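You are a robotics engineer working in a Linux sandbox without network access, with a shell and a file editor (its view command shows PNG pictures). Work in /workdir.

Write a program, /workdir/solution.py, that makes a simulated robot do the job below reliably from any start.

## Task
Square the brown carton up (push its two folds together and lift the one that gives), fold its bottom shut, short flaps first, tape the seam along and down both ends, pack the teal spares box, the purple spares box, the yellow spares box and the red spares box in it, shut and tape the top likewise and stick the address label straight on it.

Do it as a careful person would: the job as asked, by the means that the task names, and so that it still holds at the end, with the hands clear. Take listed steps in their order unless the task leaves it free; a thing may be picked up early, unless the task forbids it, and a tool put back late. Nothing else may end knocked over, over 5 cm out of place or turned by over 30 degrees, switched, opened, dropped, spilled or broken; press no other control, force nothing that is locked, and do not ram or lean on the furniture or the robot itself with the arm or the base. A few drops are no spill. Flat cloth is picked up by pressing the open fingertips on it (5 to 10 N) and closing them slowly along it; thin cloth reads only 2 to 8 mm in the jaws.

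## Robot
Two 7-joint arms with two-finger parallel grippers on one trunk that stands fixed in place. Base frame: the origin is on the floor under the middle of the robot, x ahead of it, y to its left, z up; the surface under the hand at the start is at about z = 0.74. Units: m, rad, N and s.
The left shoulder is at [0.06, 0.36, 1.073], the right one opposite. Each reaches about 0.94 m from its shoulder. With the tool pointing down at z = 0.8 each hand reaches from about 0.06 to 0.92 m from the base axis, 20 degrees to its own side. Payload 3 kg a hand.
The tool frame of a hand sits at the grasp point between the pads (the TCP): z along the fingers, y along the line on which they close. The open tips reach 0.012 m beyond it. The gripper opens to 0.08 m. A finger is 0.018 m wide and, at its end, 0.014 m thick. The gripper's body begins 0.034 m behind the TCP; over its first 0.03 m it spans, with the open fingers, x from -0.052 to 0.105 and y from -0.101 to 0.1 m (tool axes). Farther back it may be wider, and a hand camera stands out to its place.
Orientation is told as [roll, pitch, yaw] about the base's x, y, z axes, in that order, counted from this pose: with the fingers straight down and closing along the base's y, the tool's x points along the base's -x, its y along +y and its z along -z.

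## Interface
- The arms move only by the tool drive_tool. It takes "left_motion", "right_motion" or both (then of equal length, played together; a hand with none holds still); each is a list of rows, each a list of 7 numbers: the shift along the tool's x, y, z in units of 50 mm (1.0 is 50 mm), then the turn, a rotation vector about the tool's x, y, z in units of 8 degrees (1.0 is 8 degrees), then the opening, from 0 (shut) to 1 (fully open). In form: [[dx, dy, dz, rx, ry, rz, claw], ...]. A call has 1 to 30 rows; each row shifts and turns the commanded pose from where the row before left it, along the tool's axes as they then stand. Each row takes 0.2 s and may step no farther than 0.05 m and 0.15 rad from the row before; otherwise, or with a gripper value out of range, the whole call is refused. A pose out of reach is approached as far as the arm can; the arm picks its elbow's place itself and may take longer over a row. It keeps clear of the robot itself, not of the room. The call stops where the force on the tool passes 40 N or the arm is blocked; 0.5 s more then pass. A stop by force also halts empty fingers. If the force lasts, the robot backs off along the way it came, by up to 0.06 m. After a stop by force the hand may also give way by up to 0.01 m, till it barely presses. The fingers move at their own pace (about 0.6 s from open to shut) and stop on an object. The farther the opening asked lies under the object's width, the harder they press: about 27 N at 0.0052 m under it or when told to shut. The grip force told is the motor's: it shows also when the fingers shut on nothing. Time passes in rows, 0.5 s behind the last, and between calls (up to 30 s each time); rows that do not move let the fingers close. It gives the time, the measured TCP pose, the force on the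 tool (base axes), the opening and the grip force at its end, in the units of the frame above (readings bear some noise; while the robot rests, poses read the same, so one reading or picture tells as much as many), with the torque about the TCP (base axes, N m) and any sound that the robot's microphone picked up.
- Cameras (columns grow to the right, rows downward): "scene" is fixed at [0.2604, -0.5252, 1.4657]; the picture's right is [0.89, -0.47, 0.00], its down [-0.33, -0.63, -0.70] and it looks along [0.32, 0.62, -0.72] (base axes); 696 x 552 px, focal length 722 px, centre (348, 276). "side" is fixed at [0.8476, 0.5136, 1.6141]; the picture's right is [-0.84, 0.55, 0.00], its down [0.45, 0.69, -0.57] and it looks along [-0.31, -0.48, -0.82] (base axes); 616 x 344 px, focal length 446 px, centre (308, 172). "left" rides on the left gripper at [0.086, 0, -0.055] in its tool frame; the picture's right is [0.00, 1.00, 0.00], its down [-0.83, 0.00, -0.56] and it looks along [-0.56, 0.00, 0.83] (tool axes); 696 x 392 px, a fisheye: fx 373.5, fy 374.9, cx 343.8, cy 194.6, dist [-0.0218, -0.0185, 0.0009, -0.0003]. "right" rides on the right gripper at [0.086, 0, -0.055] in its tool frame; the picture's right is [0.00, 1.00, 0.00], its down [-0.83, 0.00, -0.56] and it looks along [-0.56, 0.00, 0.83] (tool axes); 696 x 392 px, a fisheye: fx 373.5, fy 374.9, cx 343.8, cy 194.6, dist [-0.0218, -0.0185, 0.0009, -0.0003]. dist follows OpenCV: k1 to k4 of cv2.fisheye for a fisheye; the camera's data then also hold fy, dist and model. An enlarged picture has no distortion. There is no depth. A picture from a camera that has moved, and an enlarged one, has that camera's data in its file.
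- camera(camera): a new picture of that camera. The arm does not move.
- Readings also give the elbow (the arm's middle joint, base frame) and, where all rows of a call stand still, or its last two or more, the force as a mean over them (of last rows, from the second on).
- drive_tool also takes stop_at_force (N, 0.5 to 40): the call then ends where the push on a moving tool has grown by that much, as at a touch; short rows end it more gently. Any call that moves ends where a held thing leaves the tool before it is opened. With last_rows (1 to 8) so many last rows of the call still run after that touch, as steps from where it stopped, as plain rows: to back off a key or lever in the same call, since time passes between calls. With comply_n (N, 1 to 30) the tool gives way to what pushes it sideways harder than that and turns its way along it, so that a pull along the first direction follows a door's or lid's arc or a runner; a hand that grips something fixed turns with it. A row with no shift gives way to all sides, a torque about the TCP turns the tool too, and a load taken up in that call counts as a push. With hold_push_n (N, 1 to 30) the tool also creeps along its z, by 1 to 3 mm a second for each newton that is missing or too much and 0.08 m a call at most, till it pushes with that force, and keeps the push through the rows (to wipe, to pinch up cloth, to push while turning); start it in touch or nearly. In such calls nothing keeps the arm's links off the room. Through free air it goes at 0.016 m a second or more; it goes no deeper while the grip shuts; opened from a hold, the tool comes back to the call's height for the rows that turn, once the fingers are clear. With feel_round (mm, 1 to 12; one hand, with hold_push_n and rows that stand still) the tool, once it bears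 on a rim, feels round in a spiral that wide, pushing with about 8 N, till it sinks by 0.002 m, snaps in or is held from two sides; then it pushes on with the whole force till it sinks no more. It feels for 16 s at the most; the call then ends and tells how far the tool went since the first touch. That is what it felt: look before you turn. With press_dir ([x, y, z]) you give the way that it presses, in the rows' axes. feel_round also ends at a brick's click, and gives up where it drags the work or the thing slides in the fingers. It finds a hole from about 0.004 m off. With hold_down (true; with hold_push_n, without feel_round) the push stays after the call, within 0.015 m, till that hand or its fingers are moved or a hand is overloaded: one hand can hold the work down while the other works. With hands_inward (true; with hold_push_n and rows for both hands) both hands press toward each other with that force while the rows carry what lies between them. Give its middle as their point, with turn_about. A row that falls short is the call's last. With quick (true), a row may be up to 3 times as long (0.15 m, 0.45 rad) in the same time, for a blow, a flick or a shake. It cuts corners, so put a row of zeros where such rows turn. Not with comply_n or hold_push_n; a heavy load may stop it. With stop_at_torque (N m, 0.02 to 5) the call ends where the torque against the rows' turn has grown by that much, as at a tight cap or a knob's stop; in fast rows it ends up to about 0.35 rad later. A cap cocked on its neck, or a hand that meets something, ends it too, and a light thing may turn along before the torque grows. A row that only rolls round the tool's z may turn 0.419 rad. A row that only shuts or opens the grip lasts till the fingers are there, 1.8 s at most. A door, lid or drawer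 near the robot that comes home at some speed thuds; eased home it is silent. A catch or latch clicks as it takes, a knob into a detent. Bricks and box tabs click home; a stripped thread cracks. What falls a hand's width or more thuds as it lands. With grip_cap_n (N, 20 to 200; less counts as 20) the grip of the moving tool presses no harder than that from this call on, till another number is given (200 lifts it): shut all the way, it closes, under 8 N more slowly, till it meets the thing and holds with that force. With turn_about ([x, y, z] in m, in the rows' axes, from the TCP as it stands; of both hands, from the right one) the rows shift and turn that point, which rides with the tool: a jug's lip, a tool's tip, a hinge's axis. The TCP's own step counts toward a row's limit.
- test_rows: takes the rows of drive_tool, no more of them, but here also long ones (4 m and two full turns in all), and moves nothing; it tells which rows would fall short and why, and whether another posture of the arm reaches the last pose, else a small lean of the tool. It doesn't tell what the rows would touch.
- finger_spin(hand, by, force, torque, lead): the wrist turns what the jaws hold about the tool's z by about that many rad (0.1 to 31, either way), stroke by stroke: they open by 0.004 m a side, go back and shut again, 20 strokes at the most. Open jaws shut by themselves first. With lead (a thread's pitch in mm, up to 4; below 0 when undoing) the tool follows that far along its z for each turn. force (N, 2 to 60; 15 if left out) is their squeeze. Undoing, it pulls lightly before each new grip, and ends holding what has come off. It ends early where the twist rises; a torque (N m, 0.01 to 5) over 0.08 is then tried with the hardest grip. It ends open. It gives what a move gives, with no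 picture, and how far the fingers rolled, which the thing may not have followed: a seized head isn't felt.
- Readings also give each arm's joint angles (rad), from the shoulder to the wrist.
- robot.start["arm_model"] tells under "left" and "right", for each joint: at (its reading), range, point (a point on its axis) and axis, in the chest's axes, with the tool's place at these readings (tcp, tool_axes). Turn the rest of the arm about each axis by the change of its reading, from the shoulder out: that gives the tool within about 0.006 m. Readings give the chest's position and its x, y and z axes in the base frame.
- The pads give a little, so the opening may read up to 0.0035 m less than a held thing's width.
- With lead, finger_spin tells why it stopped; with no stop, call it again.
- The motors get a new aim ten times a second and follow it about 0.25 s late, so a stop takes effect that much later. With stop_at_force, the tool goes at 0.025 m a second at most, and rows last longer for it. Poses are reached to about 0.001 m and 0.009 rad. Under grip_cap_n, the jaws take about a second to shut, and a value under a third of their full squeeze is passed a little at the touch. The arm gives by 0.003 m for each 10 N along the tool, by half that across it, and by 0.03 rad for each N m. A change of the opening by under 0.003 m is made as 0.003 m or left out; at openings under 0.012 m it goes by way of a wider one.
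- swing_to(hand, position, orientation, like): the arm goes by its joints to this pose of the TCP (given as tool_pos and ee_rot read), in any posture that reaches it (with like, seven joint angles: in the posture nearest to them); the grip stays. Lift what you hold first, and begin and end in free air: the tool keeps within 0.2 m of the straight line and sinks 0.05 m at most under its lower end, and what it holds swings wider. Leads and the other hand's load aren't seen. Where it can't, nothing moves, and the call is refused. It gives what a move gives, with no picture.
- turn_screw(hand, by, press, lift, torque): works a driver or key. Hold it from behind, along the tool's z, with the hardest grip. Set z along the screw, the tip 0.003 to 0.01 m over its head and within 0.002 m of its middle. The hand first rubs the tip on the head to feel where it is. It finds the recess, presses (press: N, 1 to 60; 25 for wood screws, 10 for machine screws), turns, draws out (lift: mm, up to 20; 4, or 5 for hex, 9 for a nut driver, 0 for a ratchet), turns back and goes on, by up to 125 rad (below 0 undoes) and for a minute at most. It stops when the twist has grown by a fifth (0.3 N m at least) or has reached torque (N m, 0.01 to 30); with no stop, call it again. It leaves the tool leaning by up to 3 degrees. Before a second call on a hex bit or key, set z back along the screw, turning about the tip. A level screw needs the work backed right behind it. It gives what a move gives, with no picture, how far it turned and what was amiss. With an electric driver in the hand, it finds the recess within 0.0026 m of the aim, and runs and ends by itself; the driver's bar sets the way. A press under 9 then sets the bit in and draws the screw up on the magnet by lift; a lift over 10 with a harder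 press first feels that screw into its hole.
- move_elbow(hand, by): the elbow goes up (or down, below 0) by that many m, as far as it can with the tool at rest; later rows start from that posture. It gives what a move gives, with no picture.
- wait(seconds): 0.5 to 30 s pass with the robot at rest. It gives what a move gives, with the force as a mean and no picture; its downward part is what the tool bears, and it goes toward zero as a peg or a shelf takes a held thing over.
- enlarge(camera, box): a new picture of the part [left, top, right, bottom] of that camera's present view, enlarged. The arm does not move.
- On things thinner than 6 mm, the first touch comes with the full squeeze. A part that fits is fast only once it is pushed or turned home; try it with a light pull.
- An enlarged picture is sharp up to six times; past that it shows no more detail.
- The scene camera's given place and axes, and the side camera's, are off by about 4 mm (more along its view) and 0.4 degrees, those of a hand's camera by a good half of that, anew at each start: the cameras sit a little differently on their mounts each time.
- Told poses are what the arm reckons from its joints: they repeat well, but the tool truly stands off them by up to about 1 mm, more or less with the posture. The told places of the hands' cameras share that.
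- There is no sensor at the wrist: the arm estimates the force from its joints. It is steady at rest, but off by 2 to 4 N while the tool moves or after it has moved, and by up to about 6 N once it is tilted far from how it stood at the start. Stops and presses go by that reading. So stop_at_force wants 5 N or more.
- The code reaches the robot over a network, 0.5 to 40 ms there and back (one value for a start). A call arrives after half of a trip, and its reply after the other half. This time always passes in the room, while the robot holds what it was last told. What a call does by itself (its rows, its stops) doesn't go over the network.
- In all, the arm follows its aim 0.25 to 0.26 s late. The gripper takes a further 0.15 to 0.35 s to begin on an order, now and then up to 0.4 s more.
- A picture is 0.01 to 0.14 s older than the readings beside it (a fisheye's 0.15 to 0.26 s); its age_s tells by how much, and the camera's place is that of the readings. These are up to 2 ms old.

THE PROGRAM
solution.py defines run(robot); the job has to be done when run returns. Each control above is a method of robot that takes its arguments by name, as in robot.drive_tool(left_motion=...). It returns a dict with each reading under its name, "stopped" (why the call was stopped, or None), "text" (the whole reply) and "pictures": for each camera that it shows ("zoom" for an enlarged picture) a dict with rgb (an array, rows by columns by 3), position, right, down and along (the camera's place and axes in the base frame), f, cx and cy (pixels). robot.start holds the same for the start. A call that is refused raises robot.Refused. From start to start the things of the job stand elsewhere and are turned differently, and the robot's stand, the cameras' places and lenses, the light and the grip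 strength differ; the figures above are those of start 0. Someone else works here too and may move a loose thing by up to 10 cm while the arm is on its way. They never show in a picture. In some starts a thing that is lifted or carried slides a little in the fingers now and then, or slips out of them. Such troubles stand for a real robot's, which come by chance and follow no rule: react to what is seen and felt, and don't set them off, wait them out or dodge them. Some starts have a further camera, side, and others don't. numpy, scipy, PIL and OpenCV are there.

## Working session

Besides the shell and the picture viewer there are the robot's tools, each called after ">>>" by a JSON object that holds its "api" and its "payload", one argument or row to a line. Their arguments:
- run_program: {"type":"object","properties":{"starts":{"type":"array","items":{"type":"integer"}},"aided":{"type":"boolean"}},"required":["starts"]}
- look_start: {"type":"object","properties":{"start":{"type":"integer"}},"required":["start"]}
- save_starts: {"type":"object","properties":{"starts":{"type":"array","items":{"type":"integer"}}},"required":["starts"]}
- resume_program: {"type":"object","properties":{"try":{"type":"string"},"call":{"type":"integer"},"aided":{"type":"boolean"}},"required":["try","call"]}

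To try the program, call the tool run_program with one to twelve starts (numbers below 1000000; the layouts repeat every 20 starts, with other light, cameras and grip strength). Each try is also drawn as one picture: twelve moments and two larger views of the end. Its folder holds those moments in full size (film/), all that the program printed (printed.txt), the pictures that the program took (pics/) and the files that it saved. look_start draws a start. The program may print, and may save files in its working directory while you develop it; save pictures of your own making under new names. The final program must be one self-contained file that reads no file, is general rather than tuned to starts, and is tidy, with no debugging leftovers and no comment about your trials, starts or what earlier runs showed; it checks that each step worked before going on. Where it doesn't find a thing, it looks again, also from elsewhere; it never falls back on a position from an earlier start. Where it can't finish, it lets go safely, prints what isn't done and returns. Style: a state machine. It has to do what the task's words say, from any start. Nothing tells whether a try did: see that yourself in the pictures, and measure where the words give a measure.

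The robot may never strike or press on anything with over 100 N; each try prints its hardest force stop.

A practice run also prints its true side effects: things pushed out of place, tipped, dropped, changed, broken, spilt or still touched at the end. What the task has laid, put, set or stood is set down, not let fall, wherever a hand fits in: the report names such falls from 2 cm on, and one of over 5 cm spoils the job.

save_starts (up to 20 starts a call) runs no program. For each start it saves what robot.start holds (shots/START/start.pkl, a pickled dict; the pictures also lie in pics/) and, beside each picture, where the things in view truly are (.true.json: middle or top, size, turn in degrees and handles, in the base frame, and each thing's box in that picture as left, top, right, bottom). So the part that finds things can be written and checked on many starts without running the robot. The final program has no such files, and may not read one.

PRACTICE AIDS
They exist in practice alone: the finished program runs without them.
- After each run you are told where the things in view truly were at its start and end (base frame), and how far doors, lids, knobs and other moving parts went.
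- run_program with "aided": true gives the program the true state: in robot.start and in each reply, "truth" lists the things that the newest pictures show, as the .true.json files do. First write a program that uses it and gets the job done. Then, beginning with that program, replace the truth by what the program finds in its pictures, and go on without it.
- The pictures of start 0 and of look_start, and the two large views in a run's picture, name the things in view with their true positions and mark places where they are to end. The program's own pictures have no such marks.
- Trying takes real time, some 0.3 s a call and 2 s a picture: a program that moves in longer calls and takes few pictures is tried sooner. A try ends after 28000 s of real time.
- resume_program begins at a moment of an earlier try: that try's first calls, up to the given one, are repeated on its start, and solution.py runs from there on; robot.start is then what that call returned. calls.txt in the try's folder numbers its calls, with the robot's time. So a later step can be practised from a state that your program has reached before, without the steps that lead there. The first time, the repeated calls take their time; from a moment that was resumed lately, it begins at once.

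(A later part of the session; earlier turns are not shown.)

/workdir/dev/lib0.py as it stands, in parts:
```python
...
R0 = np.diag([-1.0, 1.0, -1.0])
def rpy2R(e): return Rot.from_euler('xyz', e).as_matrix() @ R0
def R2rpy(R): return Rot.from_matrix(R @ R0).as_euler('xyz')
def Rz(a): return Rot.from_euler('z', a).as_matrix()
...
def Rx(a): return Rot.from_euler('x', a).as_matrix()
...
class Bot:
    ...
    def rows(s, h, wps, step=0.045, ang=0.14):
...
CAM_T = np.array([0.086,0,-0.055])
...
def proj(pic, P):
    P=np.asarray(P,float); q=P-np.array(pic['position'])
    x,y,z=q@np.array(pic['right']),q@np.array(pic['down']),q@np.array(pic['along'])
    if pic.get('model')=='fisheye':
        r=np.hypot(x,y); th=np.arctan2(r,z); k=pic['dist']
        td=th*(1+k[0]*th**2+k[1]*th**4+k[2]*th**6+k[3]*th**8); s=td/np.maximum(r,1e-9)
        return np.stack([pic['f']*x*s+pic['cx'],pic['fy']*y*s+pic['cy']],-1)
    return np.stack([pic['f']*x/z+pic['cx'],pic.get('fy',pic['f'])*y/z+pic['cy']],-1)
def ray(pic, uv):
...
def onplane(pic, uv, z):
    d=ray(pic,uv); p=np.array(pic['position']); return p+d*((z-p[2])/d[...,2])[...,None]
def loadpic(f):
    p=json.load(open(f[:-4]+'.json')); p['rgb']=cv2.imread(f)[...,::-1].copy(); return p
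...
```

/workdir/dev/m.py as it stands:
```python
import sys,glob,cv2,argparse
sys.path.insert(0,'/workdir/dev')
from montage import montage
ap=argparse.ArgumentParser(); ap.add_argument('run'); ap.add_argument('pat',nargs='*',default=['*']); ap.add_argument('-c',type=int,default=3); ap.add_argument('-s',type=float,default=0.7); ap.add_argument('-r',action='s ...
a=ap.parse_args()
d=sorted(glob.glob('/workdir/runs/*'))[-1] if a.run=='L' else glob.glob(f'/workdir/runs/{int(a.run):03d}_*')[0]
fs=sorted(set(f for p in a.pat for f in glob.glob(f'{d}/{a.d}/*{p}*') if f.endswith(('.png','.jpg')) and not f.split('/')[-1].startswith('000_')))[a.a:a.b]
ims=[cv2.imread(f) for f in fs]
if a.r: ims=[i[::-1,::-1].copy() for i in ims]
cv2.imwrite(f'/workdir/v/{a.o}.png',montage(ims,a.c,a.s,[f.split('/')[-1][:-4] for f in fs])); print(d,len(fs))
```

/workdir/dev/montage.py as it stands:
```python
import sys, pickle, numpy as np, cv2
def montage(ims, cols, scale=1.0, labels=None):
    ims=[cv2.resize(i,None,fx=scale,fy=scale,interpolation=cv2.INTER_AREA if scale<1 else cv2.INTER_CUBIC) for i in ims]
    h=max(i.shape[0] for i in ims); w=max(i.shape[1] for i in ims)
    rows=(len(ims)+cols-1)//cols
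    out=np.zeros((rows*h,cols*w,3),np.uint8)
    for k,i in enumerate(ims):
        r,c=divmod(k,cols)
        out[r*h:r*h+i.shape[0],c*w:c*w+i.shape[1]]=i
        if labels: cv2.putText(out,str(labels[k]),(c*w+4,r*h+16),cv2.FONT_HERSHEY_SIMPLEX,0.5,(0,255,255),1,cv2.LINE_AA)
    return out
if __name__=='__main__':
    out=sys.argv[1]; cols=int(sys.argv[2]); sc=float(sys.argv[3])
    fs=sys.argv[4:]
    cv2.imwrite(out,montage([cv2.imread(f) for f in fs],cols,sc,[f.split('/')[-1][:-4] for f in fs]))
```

View /workdir/v/m.png

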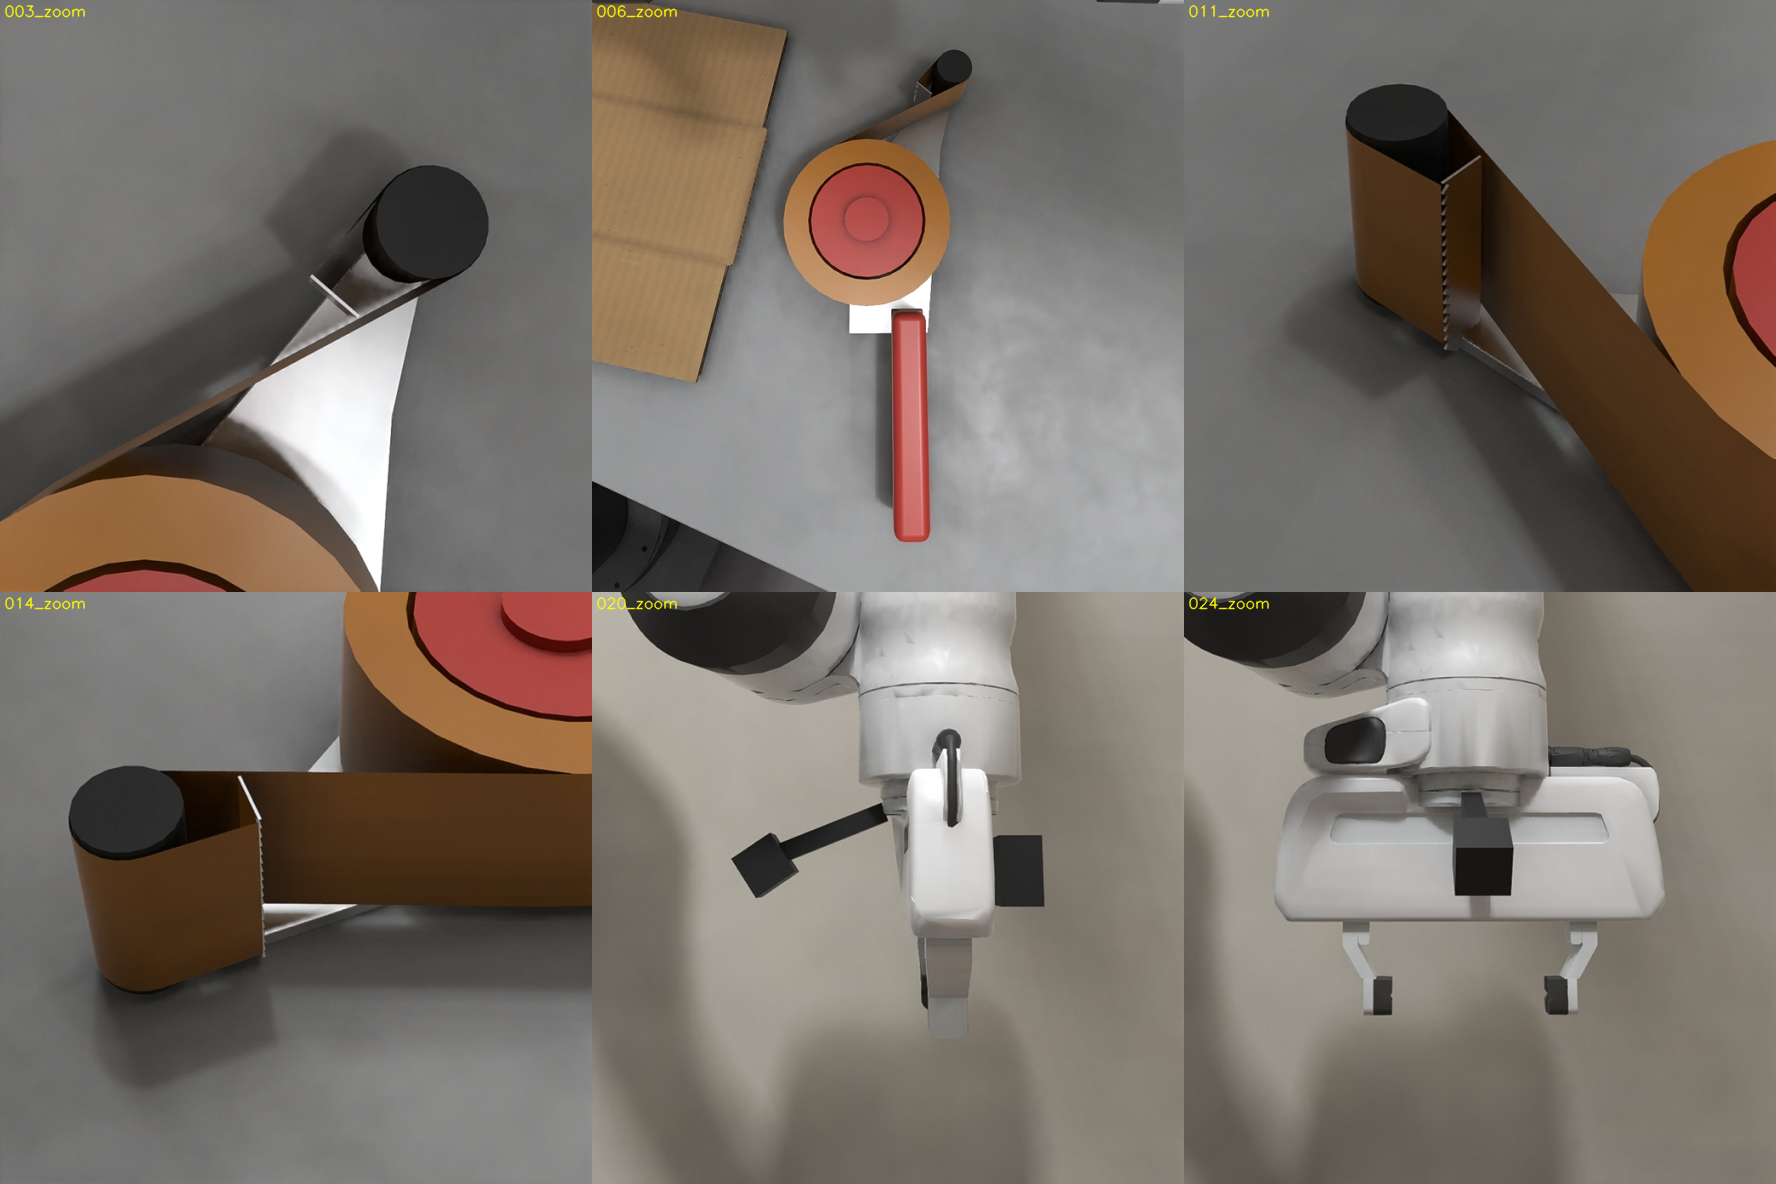

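```bash
cd /workdir && cat > dev/meas1.py <<'EOF'
import sys; sys.path.insert(0,'/workdir/dev')
from lib0 import *
P={n:loadpic(f'runs/004_start0/pics/{n}_zoom.png') for n in ['003','006','011','014','020','024']}
# montage px -> picture px (rotated 180, scale .85)
def px(n,u,v):
    k=list(P).index(n); r,c=divmod(k,3)
    return np.array([695-(u-c*592)/0.85,695-(v-r*592)/0.85])
def tri(obs):
    A=np.zeros((3,3)); b=np.zeros(3)
    for n,u,v in obs:
        d=ray(P[n],px(n,u,v)); M=np.eye(3)-np.outer(d,d); A+=M; b+=M@np.array(P[n]['position'])
    X=np.linalg.solve(A,b); return X,[np.round(np.linalg.norm(proj(P[n],X)-px(n,u,v)),1) for n,u,v in obs]
G=np.array([0.543,-0.322,0.74]); Rg=Rz(22*D)
def g(X): return np.round(Rg.T@(X-G)*1000,1)
for name,obs in dict(roller=[('003',432,216),('006',954,66),('011',1396,112),('014',126,809)],
  bladetip=[('003',311,276),('011',1443,184),('014',260,820)], bladeroot=[('003',357,316),('011',1480,157),('014',239,777)],
  bladebot=[('011',1445,349),('014',264,957)]).items():
    X,e=tri(obs); print(name,g(X),e)
for name,n,u,v,z in [('rollL','006',783,222,.794),('rollR','006',950,222,.794),('rollT','006',866,139,.794),('rollB','006',866,306,.794),('hub','006',866,218,.798),
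   ('h1','006',892,313,.783),('h2','006',926,313,.783),('h3','006',894,541,.783),('h4','006',930,541,.783),('rol1','003',376,216,.794),('rol2','003',488,216,.794),('pl','006',850,333,.742),('pl2','006',929,331,.742),('pl3','003',392,418,.742),('pl4','003',416,300,.742),('pl5','003',203,445,.742),('pl6','003',365,255,.742)]:
    print(name,g(onplane(P[n],px(n,u,v),z)))
# hand side view: plane y=0.25
def hv(n,u,v,y,T):
    d=ray(P[n],px(n,u,v)); p=np.array(P[n]['position']); X=p+d*(y-p[1])/d[1]; return np.round((X-T)*1000,1)
T=np.array([0.5,0.25,1.0])
for nm,u,v,y in [('camlo',758,897,.236),('camout',732,859,.236),('camtop',774,833,.236),('camin',798,872,.236),('blk lo',1044,906,.23),('blk hi',1042,835,.23),('bodylo',912,930,.15),('bodylo2',992,930,.15),('bodytop',912,775,.15),('tip',928,1037,.2),('tip2',968,1037,.2),('w1',860,778,.25),('w2',1021,778,.25)]: print(nm,hv('020',u,v,y,T))
T=np.array([0.4999,0.2499,1.0013])
for nm,u,v,y in [('tipout',1364,1015,.241),('tipin',1392,1015,.241),('padtop',1392,977,.241),('knee',1343,945,.241),('root',1343,922,.241),('rootin',1370,922,.241),('body',1285,920,.23),('bodyw',1275,895,.24),('bodytop',1310,780,.24),('b2',1655,920,.23),('b3',1664,895,.24),('cam',1455,895,.155),('cam2',1512,895,.155)]: print(nm,hv('024',u,v,y,T))
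EOF
python3 dev/meas1.py
```

```text
roller [141.7 -49.5  54.5] [np.float64(15.1), np.float64(6.3), np.float64(17.9), np.float64(12.0)]
bladetip [130.1 -24.5  53.3] [np.float64(22.1), np.float64(15.4), np.float64(7.2)]
bladeroot [121.8 -34.4  53.5] [np.float64(22.9), np.float64(15.1), np.float64(7.1)]
bladebot [133.1 -23.8   4.2] [np.float64(1.3), np.float64(1.5)]
rollL [31.4 67.  54. ]
rollR [ 31.7 -41.4  54. ]
rollT [87.1 13.7 54. ]
rollB [-21.   12.6  54. ]
hub [33.8 13.  58. ]
h1 [-25.9  -3.9  43. ]
h2 [-25.9 -25.8  43. ]
h3 [-156.3   -5.    43. ]
h4 [-156.3  -26.3   43. ]
rol1 [139.  -37.8  54. ]
rol2 [139.  -62.2  54. ]
pl [-42.3  25.5   2. ]
pl2 [-40.8 -30.8   2. ]
pl3 [ 91.1 -45.2   2. ]
pl4 [120.8 -52.    2. ]
pl5 [84.5  3.4  2. ]
pl6 [132.5 -38.7   2. ]
camlo [-95.6 -14.   48.3]
camout [-109.6  -14.    67.4]
camtop [-88.2 -14.   80.7]
camin [-75.3 -14.   60.8]
blk lo [ 49.7 -20.   43.9]
blk hi [ 50.  -20.   79.3]
bodylo [ -19.1 -100.    36.5]
bodylo2 [  14.3 -100.    36.5]
bodytop [ -18.7 -100.   101.3]
tip [-10.7 -50.  -13.6]
tip2 [  7.7 -50.  -13.7]
w1 [-44.1  -0.  110.7]
w2 [ 43.   -0.  110.7]
tipout [-55.1  -8.9 -12.6]
tipin [-40.9  -8.9 -12.7]
padtop [-41.   -8.9   5.7]
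knee [-66.2  -8.9  21.5]
root [-66.4  -8.9  32.9]
rootin [-52.5  -8.9  32.9]
body [-94.9 -19.9  34.4]
bodyw [-101.8   -9.9   46.5]
bodytop [-85.   -9.9 106. ]
b2 [ 92.  -19.9  34.1]
b3 [100.   -9.9  46.2]
cam [-12.2 -94.9  48.1]
cam2 [ 12.3 -94.9  48.1]
```

```bash
cd /workdir && cat > dev/lib.py <<'EOF'
import sys; sys.path.insert(0,'/workdir/dev')
import numpy as np, cv2, json, pickle, time
from scipy.spatial.transform import Rotation as Rot
from lib0 import R0,rpy2R,R2rpy,Rx,Ry,Rz,D,cam_pose,proj,ray,onplane,loadpic,CAM_T
np.set_printoptions(precision=4,suppress=True,linewidth=200)
A=lambda *a: np.array(a,float)
HANDS=('left','right')
def axis_rot(ax,a): ax=np.asarray(ax,float); return Rot.from_rotvec(ax/np.linalg.norm(ax)*a).as_matrix()
def frame(z,x=None,y=None):
    z=np.asarray(z,float); z=z/np.linalg.norm(z)
    if x is not None:
        x=np.asarray(x,float); x=x-z*(x@z); x/=np.linalg.norm(x); y=np.cross(z,x)
    else:
        y=np.asarray(y,float); y=y-z*(y@z); y/=np.linalg.norm(y); x=np.cross(y,z)
    return np.stack([x,y,z],1)
class Bot:
    def __init__(s, robot):
        s.r = robot; s.last = robot.start; s.T={}
        s.grip = {h: (1.0 if s.last[h+'_grip_width']>0.078 else 0.0 if s.last[h+'_gripper_force']>5 else s.last[h+'_grip_width']/0.08) for h in HANDS}
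        s.cmd = {h: s.pose(h) for h in HANDS}; s.note(s.last); s.n=0
    def note(s,r):
        s.last=r if 'time' in r else s.last
        s.fresh=set()
        for t in r.get('truth') or []: s.T[t['name']]=t; s.fresh.add(t['name'])
        return r
    def pose(s, h): return np.array(s.last[h+'_tool_pos']), rpy2R(s.last[h+'_ee_rot'])
    def F(s,h): return np.array(s.last[h+'_force'])
    def move(s, left=None, right=None, step=0.04, ang=0.12, hold=0, base='meas', **kw):
        """waypoints: lists of (p,R,g); same count for both hands"""
        W={h:(w if isinstance(w,list) else [w]) for h,w in (('left',left),('right',right)) if w is not None}
        cur={h:(s.pose(h) if base=='meas' else s.cmd[h]) for h in W}; rows={h:[] for h in W}
        for k in range(max(len(w) for w in W.values())):
            seg={}; n=1
            for h in W:
                w=W[h][min(k,len(W[h])-1)]; w=tuple(w)+(None,)*(3-len(w))
                p,R=cur[h]; q=p if w[0] is None else np.array(w[0],float); Q=R if w[1] is None else w[1]
                if w[2] is not None: s.grip[h]=w[2]
                rv=Rot.from_matrix(R.T@Q).as_rotvec(); seg[h]=(q,Q,rv)
                n=max(n,int(np.ceil(np.linalg.norm(q-p)/step-1e-6)),int(np.ceil(np.linalg.norm(rv)/ang-1e-6)))
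            for h in W:
                p,R=cur[h]; q,Q,rv=seg[h]; d=(q-p)/n; dR=Rot.from_rotvec(rv/n).as_matrix()
                for i in range(n):
                    rows[h].append([float(x) for x in (*(R.T@d/0.05),*(rv/n/(8*D)),s.grip[h])]); R=R@dR
                cur[h]=(q,Q)
        for h in W: rows[h]+= [[0,0,0,0,0,0,float(s.grip[h])]]*hold
        N=len(next(iter(rows.values())))
        for i in range(0,N,30):
            s.note(s.r.drive_tool(**{h+'_motion':rows[h][i:i+30] for h in W},**kw)); s.n+=1
            if s.last['stopped']:
                print('STOP',s.last['stopped'])
                for h in W: cur[h]=s.pose(h)
                break
        for h in W: s.cmd[h]=cur[h]
        for h in W:
            e=np.linalg.norm(s.pose(h)[0]-cur[h][0]); a=np.linalg.norm(Rot.from_matrix(s.pose(h)[1].T@cur[h][1]).as_rotvec())
            if e>0.008 or a>0.06: print(f'  off {h} {e:.3f} {a:.2f}',[l for l in s.last['text'].split('\n') if ':' not in l or 'short' in l or 'sound' in l])
        return s.last
    def go(s,h,p=None,R=None,g=None,**kw): return s.move(**{h:(p,R,g)},**kw)
    def swing(s,h,p,R,like=None):
        kw={} if like is None else dict(like=[float(x) for x in like])
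        s.note(s.r.swing_to(hand=h,position=[float(x) for x in p],orientation=[float(x) for x in R2rpy(R)],**kw)); s.cmd[h]=(np.array(p),R); s.n+=1
    def wait(s,t): s.n+=1; return s.note(s.r.wait(seconds=t))
    def pic(s,c):
        s.n+=1; r=s.r.camera(camera=c); s.note(r); return r['pictures'][c]
    def zoom(s,c,P,w):
        p=s.r.start['pictures'][c] if c in('scene','side') else s.pic(c)
        u,v=proj(p,P); H,W=p['rgb'].shape[:2]; w=min(w,H)
        l=np.clip(u-w/2,0,W-w); t=np.clip(v-w/2,0,H-w); s.n+=1
        return s.r.enlarge(camera=c,box=[int(l),int(t),int(l+w),int(t+w)])['pictures']['zoom']
    def ang(s):
        o=[]
        for n in ['right wall','left wall','back wall']+[f'{a} {b} flap' for b in('bottom','top') for a in ('left','right','front','back')]:
            k='brown carton '+n; t=s.T.get(k)
            o.append(''.join(w[0] for w in n.split()[:2])+('='+f"{t['now']:.0f}" if t and k in s.fresh else '?'))
        c=s.T.get('brown carton')
        return ' '.join(o)+(f" C={c['centre']} yaw {c['yaw']} tilt {c['tilt']}" if c else '')
    def show(s,tag,hands=HANDS,carton=True):
        L=s.last
        print(f"[{s.n}|{L['time']:.0f}s] {tag}:",' '.join(f"{h[0].upper()} p={np.round(L[h+'_tool_pos'],3).tolist()} F={L[h+'_force']} w={L[h+'_grip_width']}" for h in hands), ('\n      '+s.ang()) if carton else '',[l for l in L['text'].split('\n') if 'sound' in l or 'heard' in l] or '')
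EOF
cat > solution.py <<'EOF'
import sys; sys.path.insert(0,'/workdir/dev')
from lib import *
def run(robot):
    b = Bot(robot)
    c=b.T['brown carton']; C=A(*c['centre']); C[2]=0.74; Q=Rz((c['yaw']+90)*D)
    W=lambda x,y,z: C+Q@A(x,y,z)
    # fingers close along carton x; camera on the outer side; hands lean outward
    RL=Q@Rx(-25*D)@Rz(-90*D)@R0; RR=Q@Rx(25*D)@Rz(90*D)@R0
    print(RL,RR)
    g=0.5
    b.move(left=[(W(0,0.135,0.15),RL,g),(W(0,0.135,0.03),)],right=[(W(0,-0.295,0.15),RR,g),(W(0,-0.295,0.03),)]); b.show('above')
    for h,y in (('left',0.135),('right',-0.295)):
        b.go(h,W(0,y,0.005),stop_at_force=6); b.show('touch '+h)
    b.move(left=(W(0,0.135,0.0165),),right=(W(0,-0.295,0.0165),)); b.show('up')
    b.move(left=(W(0,0.124,0.0165),),step=0.005); b.show('left in')
    b.move(right=(W(0,-0.26,0.0165),),step=0.005,stop_at_force=8); b.show('right in')
    b.move(right=(None,),hold=2); b.show('zero')
    b.move(right=(None,),hold=2); b.show('zero')
    b.pic('scene'); b.pic('side')
    p0=b.pose('right')[0]
    def arc(a): return p0+Q@A(0,0.16*(np.cos(2*D)-np.cos(a*D))+0.001,0.16*(np.sin(a*D)-np.sin(2*D)))
    for a0,a1 in ((2,10),(10,20),(20,40),(40,60),(60,80),(80,90)):
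        b.move(right=[(arc(a),) for a in np.linspace(a0,a1,5)[1:]],base='cmd'); b.show(f'arc {a1}')
        if a1 in(20,90): b.pic('scene'); b.pic('side')
    b.move(right=(b.pose('right')[0]+Q@A(0,-0.1,0),),step=0.01); b.show('released')
    b.wait(5); b.show('5s'); b.pic('scene'); b.pic('side')
EOF
```

```text
(no output)
```

>>> {"api": "run_program", "payload": {
  "starts": [19],
  "aided": true
}}

```text
start 19: the program ran to its end; ended at 28 s after 24 calls; force stops 2, the hardest at 41 N; side effects: sc cartridge is still touched; picture: runs/005_start19/film.png
truly, at the start (base frame, m): brown carton middle [0.573, -0.035, 0.742], turned -90.0 degrees; teal spares box middle [0.604, 0.352, 0.76], turned 169.0 degrees; brown carton inside top [0.528, -0.035, 0.823], turned -90.0 degrees; purple spares box middle [0.569, 0.201, 0.761], turned 141.0 degrees; yellow spares box middle [0.436, 0.169, 0.756], turned 78.0 degrees; red spares box middle [0.763, 0.076, 0.752], turned 166.0 degrees; address label middle [0.73, 0.215, 0.815], turned -90.0 degrees; brown carton back wall middle [0.573, -0.195, 0.751], turned to 178.0 degrees (shut 90.0, open 0.0); brown carton back top flap middle [0.664, -0.195, 0.751], turned to 0.0 degrees (shut 90.0, open 0.0); brown carton back bottom flap middle [0.482, -0.195, 0.751], turned to 0.0 degrees (shut 90.0, open 0.0); brown carton front top flap middle [0.664, -0.035, 0.742], turned to 0.0 degrees (shut 90.0, open 0.0); brown carton left wall middle [0.573, -0.005, 0.748], turned to 2.0 degrees (shut 90.0, open 0.0); brown carton left top flap middle [0.66, -0.005, 0.748], turned to 0.0 degrees (shut 90.0, open 0.0); red tape gun middle [0.604, -0.441, 0.769], turned 10.0 degrees; brown carton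 front bottom flap middle [0.482, -0.035, 0.742], turned to 0.0 degrees (shut 90.0, open 0.0); brown carton left bottom flap middle [0.486, -0.005, 0.748], turned to 0.0 degrees (shut 90.0, open 0.0)
truly, at the end (base frame, m): brown carton middle [0.573, -0.035, 0.742], turned -90.0 degrees; teal spares box middle [0.604, 0.352, 0.76], turned 169.0 degrees; brown carton inside top [0.528, -0.035, 0.823], turned -90.0 degrees; purple spares box middle [0.571, 0.195, 0.761], turned 140.0 degrees; yellow spares box middle [0.436, 0.169, 0.756], turned 78.0 degrees; red spares box middle [0.763, 0.076, 0.752], turned 166.0 degrees; address label middle [0.73, 0.215, 0.815], turned -90.0 degrees; brown carton left wall middle [0.573, -0.005, 0.748], turned to 2.0 degrees (shut 90.0, open 0.0); brown carton left top flap middle [0.66, -0.005, 0.748], turned to 0.0 degrees (shut 90.0, open 0.0); brown carton left bottom flap middle [0.486, -0.005, 0.748], turned to 0.0 degrees (shut 90.0, open 0.0); brown carton front top flap middle [0.664, -0.035, 0.742], turned to 0.0 degrees (shut 90.0, open 0.0); brown carton front bottom flap middle [0.482, -0.035, 0.742], turned to 0.0 degrees (shut 90.0, open 0.0); brown carton right wall middle [0.573, -0.225, 0.745], turned to 2.0 degrees (shut 90.0, open 0.0); brown carton back wall middle [0.573, -0.195, 0.751], turned to 178.0 degrees (shut 90.0, open 0.0); brown carton right top flap middle [0.66, -0.225, 0.745], turned to -0.0 degrees (shut 90.0, open 0.0); brown carton right bottom flap middle [0.486, -0.225, 0.745], turned to -0.0 degrees (shut 90.0, open 0.0)
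truly, parts that move: brown carton back wall turns from 90 (shut) to 0 (open) degrees: 178 at the start, 178 to 178 on the way, 178 at the end; brown carton back top flap turns from 90 (shut) to 0 (open) degrees: 0 at the start, 0 to 0 on the way, 0 at the end; brown carton back bottom flap turns from 90 (shut) to 0 (open) degrees: 0 at the start, 0 to 0 on the way, 0 at the end; brown carton front top flap turns from 90 (shut) to 0 (open) degrees: 0 at the start, 0 to 0 on the way, 0 at the end; brown carton left wall turns from 90 (shut) to 0 (open) degrees: 2 at the start, 2 to 2 on the way, 2 at the end; brown carton left top flap turns from 90 (shut) to 0 (open) degrees: 0 at the start, 0 to 0 on the way, 0 at the end; brown carton front bottom flap turns from 90 (shut) to 0 (open) degrees: 0 at the start, 0 to 0 on the way, 0 at the end; brown carton left bottom flap turns from 90 (shut) to 0 (open) degrees: 0 at the start, 0 to 0 on the way, 0 at the end
 is now the measured one
[6|9s] right in: L p=[0.578, 0.094, 0.764] F=[0.5, 0.2, 0.5] w=0.04 R p=[0.574, -0.326, 0.762] F=[1.8, 1.2, 0.5] w=0.04 
      rw? lw=2 bw=178 lb=0 rb? fb=0 bb=0 lt=0 rt? ft=0 bt=0 C=[0.573, -0.035, 0.742] yaw -90.0 tilt 0 
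[7|10s] zero: L p=[0.577, 0.091, 0.766] F=[-0.2, 0.0, 3.0] w=0.04 R p=[0.574, -0.328, 0.763] F=[1.2, 0.8, 1.2] w=0.04 
      rw? lw=2 bw=178 lb=0 rb? fb=0 bb=0 lt=0 rt? ft=0 bt=0 C=[0.573, -0.035, 0.742] yaw -90.0 tilt 0 
[8|12s] zero: L p=[0.577, 0.091, 0.766] F=[-0.3, 0.3, 3.1] w=0.04 R p=[0.574, -0.328, 0.763] F=[1.3, 0.8, 1.2] w=0.04 
      rw? lw=2 bw=178 lb=0 rb? fb=0 bb=0 lt=0 rt? ft=0 bt=0 C=[0.573, -0.035, 0.742] yaw -90.0 tilt 0 
[11|13s] arc 10: L p=[0.577, 0.091, 0.766] F=[-0.3, -0.4, 2.5] w=0.04 R p=[0.574, -0.324, 0.785] F=[1.1, -0.1, -0.7] w=0.04 
      rw? lw=2 bw=178 lb=0 rb? fb=0 bb=0 lt=0 rt? ft=0 bt=0 C=[0.573, -0.035, 0.742] yaw -90.0 tilt 0 
[12|14s] arc 20: L p=[0.577, 0.091, 0.765] F=[0.1, -1.1, 2.8] w=0.04 R p=[0.574, -0.317, 0.811] F=[2.2, 0.5, 0.5] w=0.04 
      rw? lw=2 bw=178 lb=0 rb? fb=0 bb=0 lt=0 rt? ft=0 bt=0 C=[0.573, -0.035, 0.742] yaw -90.0 tilt 0 
[15|16s] arc 40: L p=[0.577, 0.091, 0.765] F=[0.1, -1.4, 3.3] w=0.04 R p=[0.574, -0.289, 0.86] F=[0.8, -0.2, 0.3] w=0.04 
      rw? lw=2 bw=178 lb=0 rb? fb=0 bb=0 lt=0 rt? ft=0 bt=0 C=[0.573, -0.035, 0.742] yaw -90.0 tilt 0 
[16|17s] arc 60: L p=[0.577, 0.091, 0.765] F=[0.2, -1.7, 3.2] w=0.04 R p=[0.574, -0.247, 0.896] F=[1.2, -0.3, 1.5] w=0.04 
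      rw? lw=2 bw=178 lb=0 rb? fb=0 bb=0 lt=0 rt? ft=0 bt=0 C=[0.573, -0.035, 0.742] yaw -90.0 tilt 0 
[17|18s] arc 80: L p=[0.577, 0.091, 0.765] F=[0.4, -1.3, 3.0] w=0.04 R p=[0.574, -0.194, 0.914] F=[0.2, -0.9, 1.0] w=0.04 
      rw? lw=2 bw=178 lb=0 rb? fb=0 bb=0 lt=0 rt? ft=0 bt=0 C=[0.573, -0.035, 0.742] yaw -90.0 tilt 0 
[18|20s] arc 90: L p=[0.577, 0.091, 0.765] F=[0.3, -1.6, 3.8] w=0.04 R p=[0.574, -0.166, 0.917] F=[1.4, 0.3, 0.2] w=0.04 
      rw? lw=2 bw=178 lb=0 rb? fb=0 bb=0 lt=0 rt? ft=0 bt=0 C=[0.573, -0.035, 0.742] yaw -90.0 tilt 0 
[21|22s] released: L p=[0.577, 0.091, 0.765] F=[-0.1, -0.3, 3.1] w=0.04 R p=[0.575, -0.267, 0.918] F=[1.5, 0.4, -0.7] w=0.04 
      rw? lw=2 bw=178 lb=0 rb? fb=0 bb=0 lt=0 rt? ft=0 bt=0 C=[0.573, -0.035, 0.742] yaw -90.0 tilt 0 
[22|28s] 5s: L p=[0.577, 0.091, 0.765] F=[-0.1, -0.8, 3.5] w=0.04 R p=[0.574, -0.267, 0.918] F=[1.5, 0.0, -0.4] w=0.04 
      rw? lw=2 bw=178 lb=0 rb? fb=0 bb=0 lt=0 rt? ft=0 bt=0 C=[0.573, -0.035, 0.742] yaw -90.0 tilt 0
```

```bash
cd /workdir && cat $(ls -d runs/* | tail -1)/printed.txt; python3 dev/m.py L -c 4 -s 0.6
```

```text
[[-0.      1.      0.    ]
 [ 0.9063  0.     -0.4226]
 [-0.4226 -0.     -0.9063]] [[-0.     -1.      0.    ]
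 [-0.9063  0.      0.4226]
 [-0.4226  0.     -0.9063]]
STOP stopped in row 17 (right hand): the force on the tool passed its limit at 40 N (the readings are from after the stop); the commanded pose is now the measured one
[1|4s] above: L p=[0.575, 0.099, 0.776] F=[-0.7, -1.3, 3.6] w=0.04 R p=[0.573, -0.33, 0.774] F=[1.4, 0.8, 0.3] w=0.04 
      rw? lw=2 bw=178 lb=0 rb? fb=0 bb=0 lt=0 rt? ft=0 bt=0 C=[0.573, -0.035, 0.742] yaw -90.0 tilt 0 
STOP stopped in row 1 (left hand): the force on the tool changed by as much as was asked; the commanded pose now lies on the row's line, as far along as the tool got
[2|5s] touch left: L p=[0.576, 0.1, 0.777] F=[-0.2, -1.9, 2.2] w=0.04 R p=[0.572, -0.331, 0.774] F=[1.0, 1.3, -0.1] w=0.04 
      rw? lw=2 bw=178 lb=0 rb? fb=0 bb=0 lt=0 rt? ft=0 bt=0 C=[0.573, -0.035, 0.742] yaw -90.0 tilt 0 
STOP stopped in row 1 (right hand): the force on the tool changed by as much as was asked; the commanded pose now lies on the row's line, as far along as the tool got
[3|6s] touch right: L p=[0.575, 0.099, 0.777] F=[-0.2, -1.3, 1.1] w=0.04 R p=[0.573, -0.33, 0.772] F=[2.2, -0.6, 1.0] w=0.04 
      rw? lw=2 bw=178 lb=0 rb? fb=0 bb=0 lt=0 rt? ft=0 bt=0 C=[0.573, -0.035, 0.742] yaw -90.0 tilt 0 
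  off left 0.013 0.07 []
  off right 0.009 0.06 []
[4|7s] up: L p=[0.575, 0.1, 0.769] F=[0.3, -3.2, 26.8] w=0.04 R p=[0.575, -0.331, 0.765] F=[-0.3, 1.0, 18.3] w=0.04 
      rw? lw=2 bw=178 lb=0 rb? fb=0 bb=0 lt=0 rt? ft=0 bt=0 C=[0.573, -0.035, 0.742] yaw -90.0 tilt 0 
  off left 0.009 0.05 []
[5|8s] left in: L p=[0.576, 0.091, 0.765] F=[-6.9, -4.0, 38.1] w=0.04 R p=[0.574, -0.331, 0.764] F=[-0.2, 2.4, 18.5] w=0.04 
      rw? lw=2 bw=178 lb=0 rb? fb=0 bb=0 lt=0 rt? ft=0 bt=0 C=[0.573, -0.035, 0.742] yaw -90.0 tilt 0 
STOP stopped in row 3 (left hand): the force on the tool passed its limit at 41 N (the readings are from after the stop); the commanded pose is now the measured one
[6|9s] right in: L p=[0.578, 0.094, 0.764] F=[0.5, 0.2, 0.5] w=0.04 R p=[0.574, -0.326, 0.762] F=[1.8, 1.2, 0.5] w=0.04 
      rw? lw=2 bw=178 lb=0 rb? fb=0 bb=0 lt=0 rt? ft=0 bt=0 C=[0.573, -0.035, 0.742] yaw -90.0 tilt 0 
[7|10s] zero: L p=[0.577, 0.091, 0.766] F=[-0.2, 0.0, 3.0] w=0.04 R p=[0.574, -0.328, 0.763] F=[1.2, 0.8, 1.2] w=0.04 
      rw? lw=2 bw=178 lb=0 rb? fb=0 bb=0 lt=0 rt? ft=0 bt=0 C=[0.573, -0.035, 0.742] yaw -90.0 tilt 0 
[8|12s] zero: L p=[0.577, 0.091, 0.766] F=[-0.3, 0.3, 3.1] w=0.04 R p=[0.574, -0.328, 0.763] F=[1.3, 0.8, 1.2] w=0.04 
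      rw? lw=2 bw=178 lb=0 rb? fb=0 bb=0 lt=0 rt? ft=0 bt=0 C=[0.573, -0.035, 0.742] yaw -90.0 tilt 0 
[11|13s] arc 10: L p=[0.577, 0.091, 0.766] F=[-0.3, -0.4, 2.5] w=0.04 R p=[0.574, -0.324, 0.785] F=[1.1, -0.1, -0.7] w=0.04 
      rw? lw=2 bw=178 lb=0 rb? fb=0 bb=0 lt=0 rt? ft=0 bt=0 C=[0.573, -0.035, 0.742] yaw -90.0 tilt 0 
[12|14s] arc 20: L p=[0.577, 0.091, 0.765] F=[0.1, -1.1, 2.8] w=0.04 R p=[0.574, -0.317, 0.811] F=[2.2, 0.5, 0.5] w=0.04 
      rw? lw=2 bw=178 lb=0 rb? fb=0 bb=0 lt=0 rt? ft=0 bt=0 C=[0.573, -0.035, 0.742] yaw -90.0 tilt 0 
[15|16s] arc 40: L p=[0.577, 0.091, 0.765] F=[0.1, -1.4, 3.3] w=0.04 R p=[0.574, -0.289, 0.86] F=[0.8, -0.2, 0.3] w=0.04 
      rw? lw=2 bw=178 lb=0 rb? fb=0 bb=0 lt=0 rt? ft=0 bt=0 C=[0.573, -0.035, 0.742] yaw -90.0 tilt 0 
[16|17s] arc 60: L p=[0.577, 0.091, 0.765] F=[0.2, -1.7, 3.2] w=0.04 R p=[0.574, -0.247, 0.896] F=[1.2, -0.3, 1.5] w=0.04 
      rw? lw=2 bw=178 lb=0 rb? fb=0 bb=0 lt=0 rt? ft=0 bt=0 C=[0.573, -0.035, 0.742] yaw -90.0 tilt 0 
[17|18s] arc 80: L p=[0.577, 0.091, 0.765] F=[0.4, -1.3, 3.0] w=0.04 R p=[0.574, -0.194, 0.914] F=[0.2, -0.9, 1.0] w=0.04 
      rw? lw=2 bw=178 lb=0 rb? fb=0 bb=0 lt=0 rt? ft=0 bt=0 C=[0.573, -0.035, 0.742] yaw -90.0 tilt 0 
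[18|20s] arc 90: L p=[0.577, 0.091, 0.765] F=[0.3, -1.6, 3.8] w=0.04 R p=[0.574, -0.166, 0.917] F=[1.4, 0.3, 0.2] w=0.04 
      rw? lw=2 bw=178 lb=0 rb? fb=0 bb=0 lt=0 rt? ft=0 bt=0 C=[0.573, -0.035, 0.742] yaw -90.0 tilt 0 
[21|22s] released: L p=[0.577, 0.091, 0.765] F=[-0.1, -0.3, 3.1] w=0.04 R p=[0.575, -0.267, 0.918] F=[1.5, 0.4, -0.7] w=0.04 
      rw? lw=2 bw=178 lb=0 rb? fb=0 bb=0 lt=0 rt? ft=0 bt=0 C=[0.573, -0.035, 0.742] yaw -90.0 tilt 0 
[22|28s] 5s: L p=[0.577, 0.091, 0.765] F=[-0.1, -0.8, 3.5] w=0.04 R p=[0.574, -0.267, 0.918] F=[1.5, 0.0, -0.4] w=0.04 
      rw? lw=2 bw=178 lb=0 rb? fb=0 bb=0 lt=0 rt? ft=0 bt=0 C=[0.573, -0.035, 0.742] yaw -90.0 tilt 0 
/workdir/runs/005_start19 8
```

View /workdir/v/m.png

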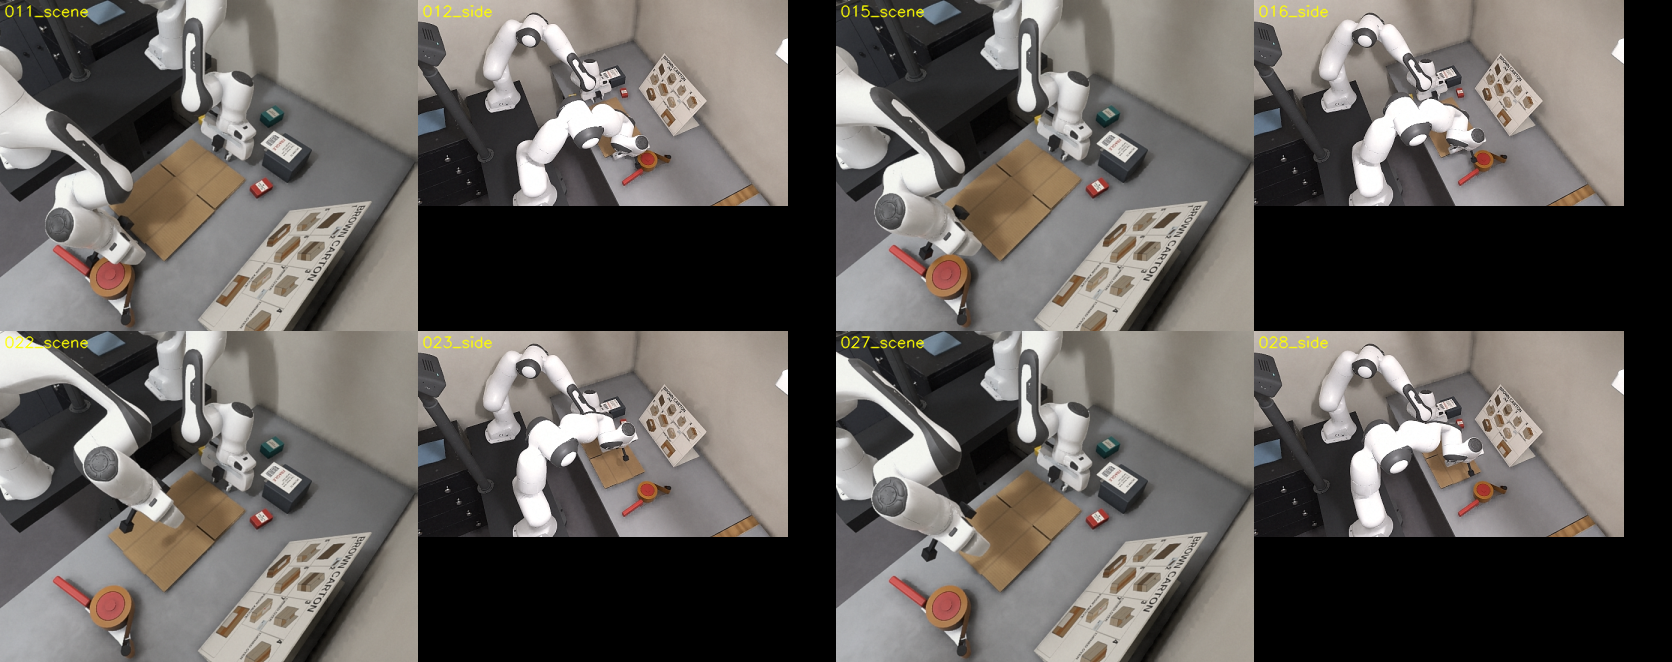

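```bash
cd /workdir && python3 - <<'EOF'
s=open('dev/lib.py').read()
s=s.replace("class Bot:","""_log=open('log.txt','a',buffering=1)
import builtins
def print(*a,**k): builtins.print(*a,file=_log,**k)
class Bot:""").replace("base='meas'","base='cmd'").replace("print('STOP',s.last['stopped'])","print('STOP',s.last['stopped'][:90])")
s=s.replace("_log=open('log.txt','a',buffering=1)","import os\n_log=open('log.txt','a',buffering=1) if '/runs/' in os.getcwd() else sys.stdout")
s=s.replace("""('\\n      '+s.ang())""","""('| '+s.ang())""")
open('dev/lib.py','w').write(s)
EOF
cat > dev/L <<'EOF'
#!/bin/bash
d=$(ls -d /workdir/runs/* | tail -1); [ -n "$1" ] && d=$(ls -d /workdir/runs/$(printf %03d $1)_*); cat $d/log.txt
EOF
chmod +x dev/L
cat > solution.py <<'EOF'
import sys; sys.path.insert(0,'/workdir/dev')
from lib import *
def run(robot):
    b = Bot(robot)
    c=b.T['brown carton']; C=A(*c['centre']); C[2]=0.74; Q=Rz((c['yaw']+90)*D)
    W=lambda x,y,z: C+Q@A(x,y,z)
    RL=Q@Rx(-30*D)@Rz(90*D)@R0; RR=Q@Rx(10*D)@Rz(-90*D)@R0
    g=0.5
    b.move(left=[(W(0,0.135,0.15),RL,g),(W(0,0.135,0.03),)],right=[(W(0,-0.295,0.15),RR,g),(W(0,-0.295,0.03),)]); b.show('above')
    for h,y in (('left',0.135),('right',-0.295)):
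        b.go(h,W(0,y,0.005),stop_at_force=6); b.show('touch '+h,[h])
    b.move(left=(W(0,0.135,0.0165),),right=(W(0,-0.295,0.0165),)); b.show('up')
    b.move(left=(W(0,0.122,0.0165),),step=0.005); b.show('left in')
    b.move(right=(W(0,-0.26,0.0165),),step=0.005,stop_at_force=8); b.show('right in')
    b.move(right=(None,),hold=2); b.show('zero')
    b.pic('scene')
    p0=b.pose('right')[0]
    def arc(a): return p0+Q@A(0,0.16*(np.cos(2*D)-np.cos(a*D))+0.001,0.16*(np.sin(a*D)-np.sin(2*D)))
    for a0,a1 in ((2,6),(6,10),(10,20),(20,30),(30,40),(40,50),(50,60)):
        b.move(right=[(arc(a),) for a in np.linspace(a0,a1,5)[1:]],hold=2); b.show(f'arc {a1}')
        if a1 in(20,60): b.pic('scene')
    b.move(right=(b.pose('right')[0]+Q@A(0,-0.1,0),),step=0.01); b.show('released')
    b.wait(5); b.show('5s'); b.pic('scene')
EOF
```

```text
(no output)
```

>>> {"api": "run_program", "payload": {
  "starts": [19],
  "aided": true
}}

```text
start 19: the program ran to its end; ended at 32 s after 20 calls; force stops 0; side effects: sc cartridge is still touched; picture: runs/006_start19/film.png
truly, at the start (base frame, m): brown carton middle [0.573, -0.035, 0.742], turned -90.0 degrees; teal spares box middle [0.604, 0.352, 0.76], turned 169.0 degrees; brown carton inside top [0.528, -0.035, 0.823], turned -90.0 degrees; purple spares box middle [0.569, 0.201, 0.761], turned 141.0 degrees; yellow spares box middle [0.436, 0.169, 0.756], turned 78.0 degrees; red spares box middle [0.763, 0.076, 0.752], turned 166.0 degrees; address label middle [0.73, 0.215, 0.815], turned -90.0 degrees; brown carton back wall middle [0.573, -0.195, 0.751], turned to 178.0 degrees (shut 90.0, open 0.0); brown carton back top flap middle [0.664, -0.195, 0.751], turned to 0.0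 degrees (shut 90.0, open 0.0); brown carton back bottom flap middle [0.482, -0.195, 0.751], turned to 0.0 degrees (shut 90.0, open 0.0); brown carton front top flap middle [0.664, -0.035, 0.742], turned to 0.0 degrees (shut 90.0, open 0.0); brown carton left wall middle [0.573, -0.005, 0.748], turned to 2.0 degrees (shut 90.0, open 0.0); brown carton left top flap middle [0.66, -0.005, 0.748], turned to 0.0 degrees (shut 90.0, open 0.0); red tape gun middle [0.604, -0.441, 0.769], turned 10.0 degrees; brown carton front bottom flap middle [0.482, -0.035, 0.742], turned to 0.0 degrees (shut 90.0, open 0.0); brown carton left bottom flap middle [0.486, -0.005, 0.748], turned to 0.0 degrees (shut 90.0, open 0.0)
truly, at the end (base frame, m): brown carton middle [0.573, -0.014, 0.742], turned -90.0 degrees; teal spares box middle [0.604, 0.352, 0.76], turned 169.0 degrees; brown carton inside top [0.529, -0.014, 0.823], turned -90.0 degrees; purple spares box middle [0.57, 0.191, 0.774], turned 143.0 degrees; yellow spares box middle [0.436, 0.169, 0.756], turned 78.0 degrees; red spares box middle [0.763, 0.076, 0.752], turned 166.0 degrees; address label middle [0.73, 0.215, 0.815], turned -90.0 degrees; brown carton left wall middle [0.573, 0.016, 0.748], turned to 2.0 degrees (shut 90.0, open 0.0); brown carton left top flap middle [0.661, 0.016, 0.748], turned to 0.0 degrees (shut 90.0, open 0.0); brown carton left bottom flap middle [0.486, 0.017, 0.748], turned to 0.0 degrees (shut 90.0, open 0.0); brown carton front top flap middle [0.665, -0.014, 0.742], turned to 0.0 degrees (shut 90.0, open 0.0); brown carton front bottom flap middle [0.482, -0.014, 0.742], turned to 0.0 degrees (shut 90.0, open 0.0); red tape gun middle [0.604, -0.441, 0.769], turned 10.0 degrees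; brown carton back wall middle [0.573, -0.174, 0.751], turned to 178.0 degrees (shut 90.0, open 0.0); brown carton back top flap middle [0.664, -0.174, 0.751], turned to 0.0 degrees (shut 90.0, open 0.0); brown carton back bottom flap middle [0.482, -0.173, 0.751], turned to 0.0 degrees (shut 90.0, open 0.0)
truly, parts that move: brown carton back wall turns from 90 (shut) to 0 (open) degrees: 178 at the start, 178 to 178 on the way, 178 at the end; brown carton back top flap turns from 90 (shut) to 0 (open) degrees: 0 at the start, 0 to 0 on the way, 0 at the end; brown carton back bottom flap turns from 90 (shut) to 0 (open) degrees: 0 at the start, 0 to 0 on the way, 0 at the end; brown carton front top flap turns from 90 (shut) to 0 (open) degrees: 0 at the start, 0 to 0 on the way, 0 at the end; brown carton left wall turns from 90 (shut) to 0 (open) degrees: 2 at the start, 2 to 2 on the way, 2 at the end; brown carton left top flap turns from 90 (shut) to 0 (open) degrees: 0 at the start, 0 to 0 on the way, 0 at the end; brown carton front bottom flap turns from 90 (shut) to 0 (open) degrees: 0 at the start, 0 to 0 on the way, 0 at the end; brown carton left bottom flap turns from 90 (shut) to 0 (open) degrees: 0 at the start, 0 to 0 on the way, 0 at the end
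```

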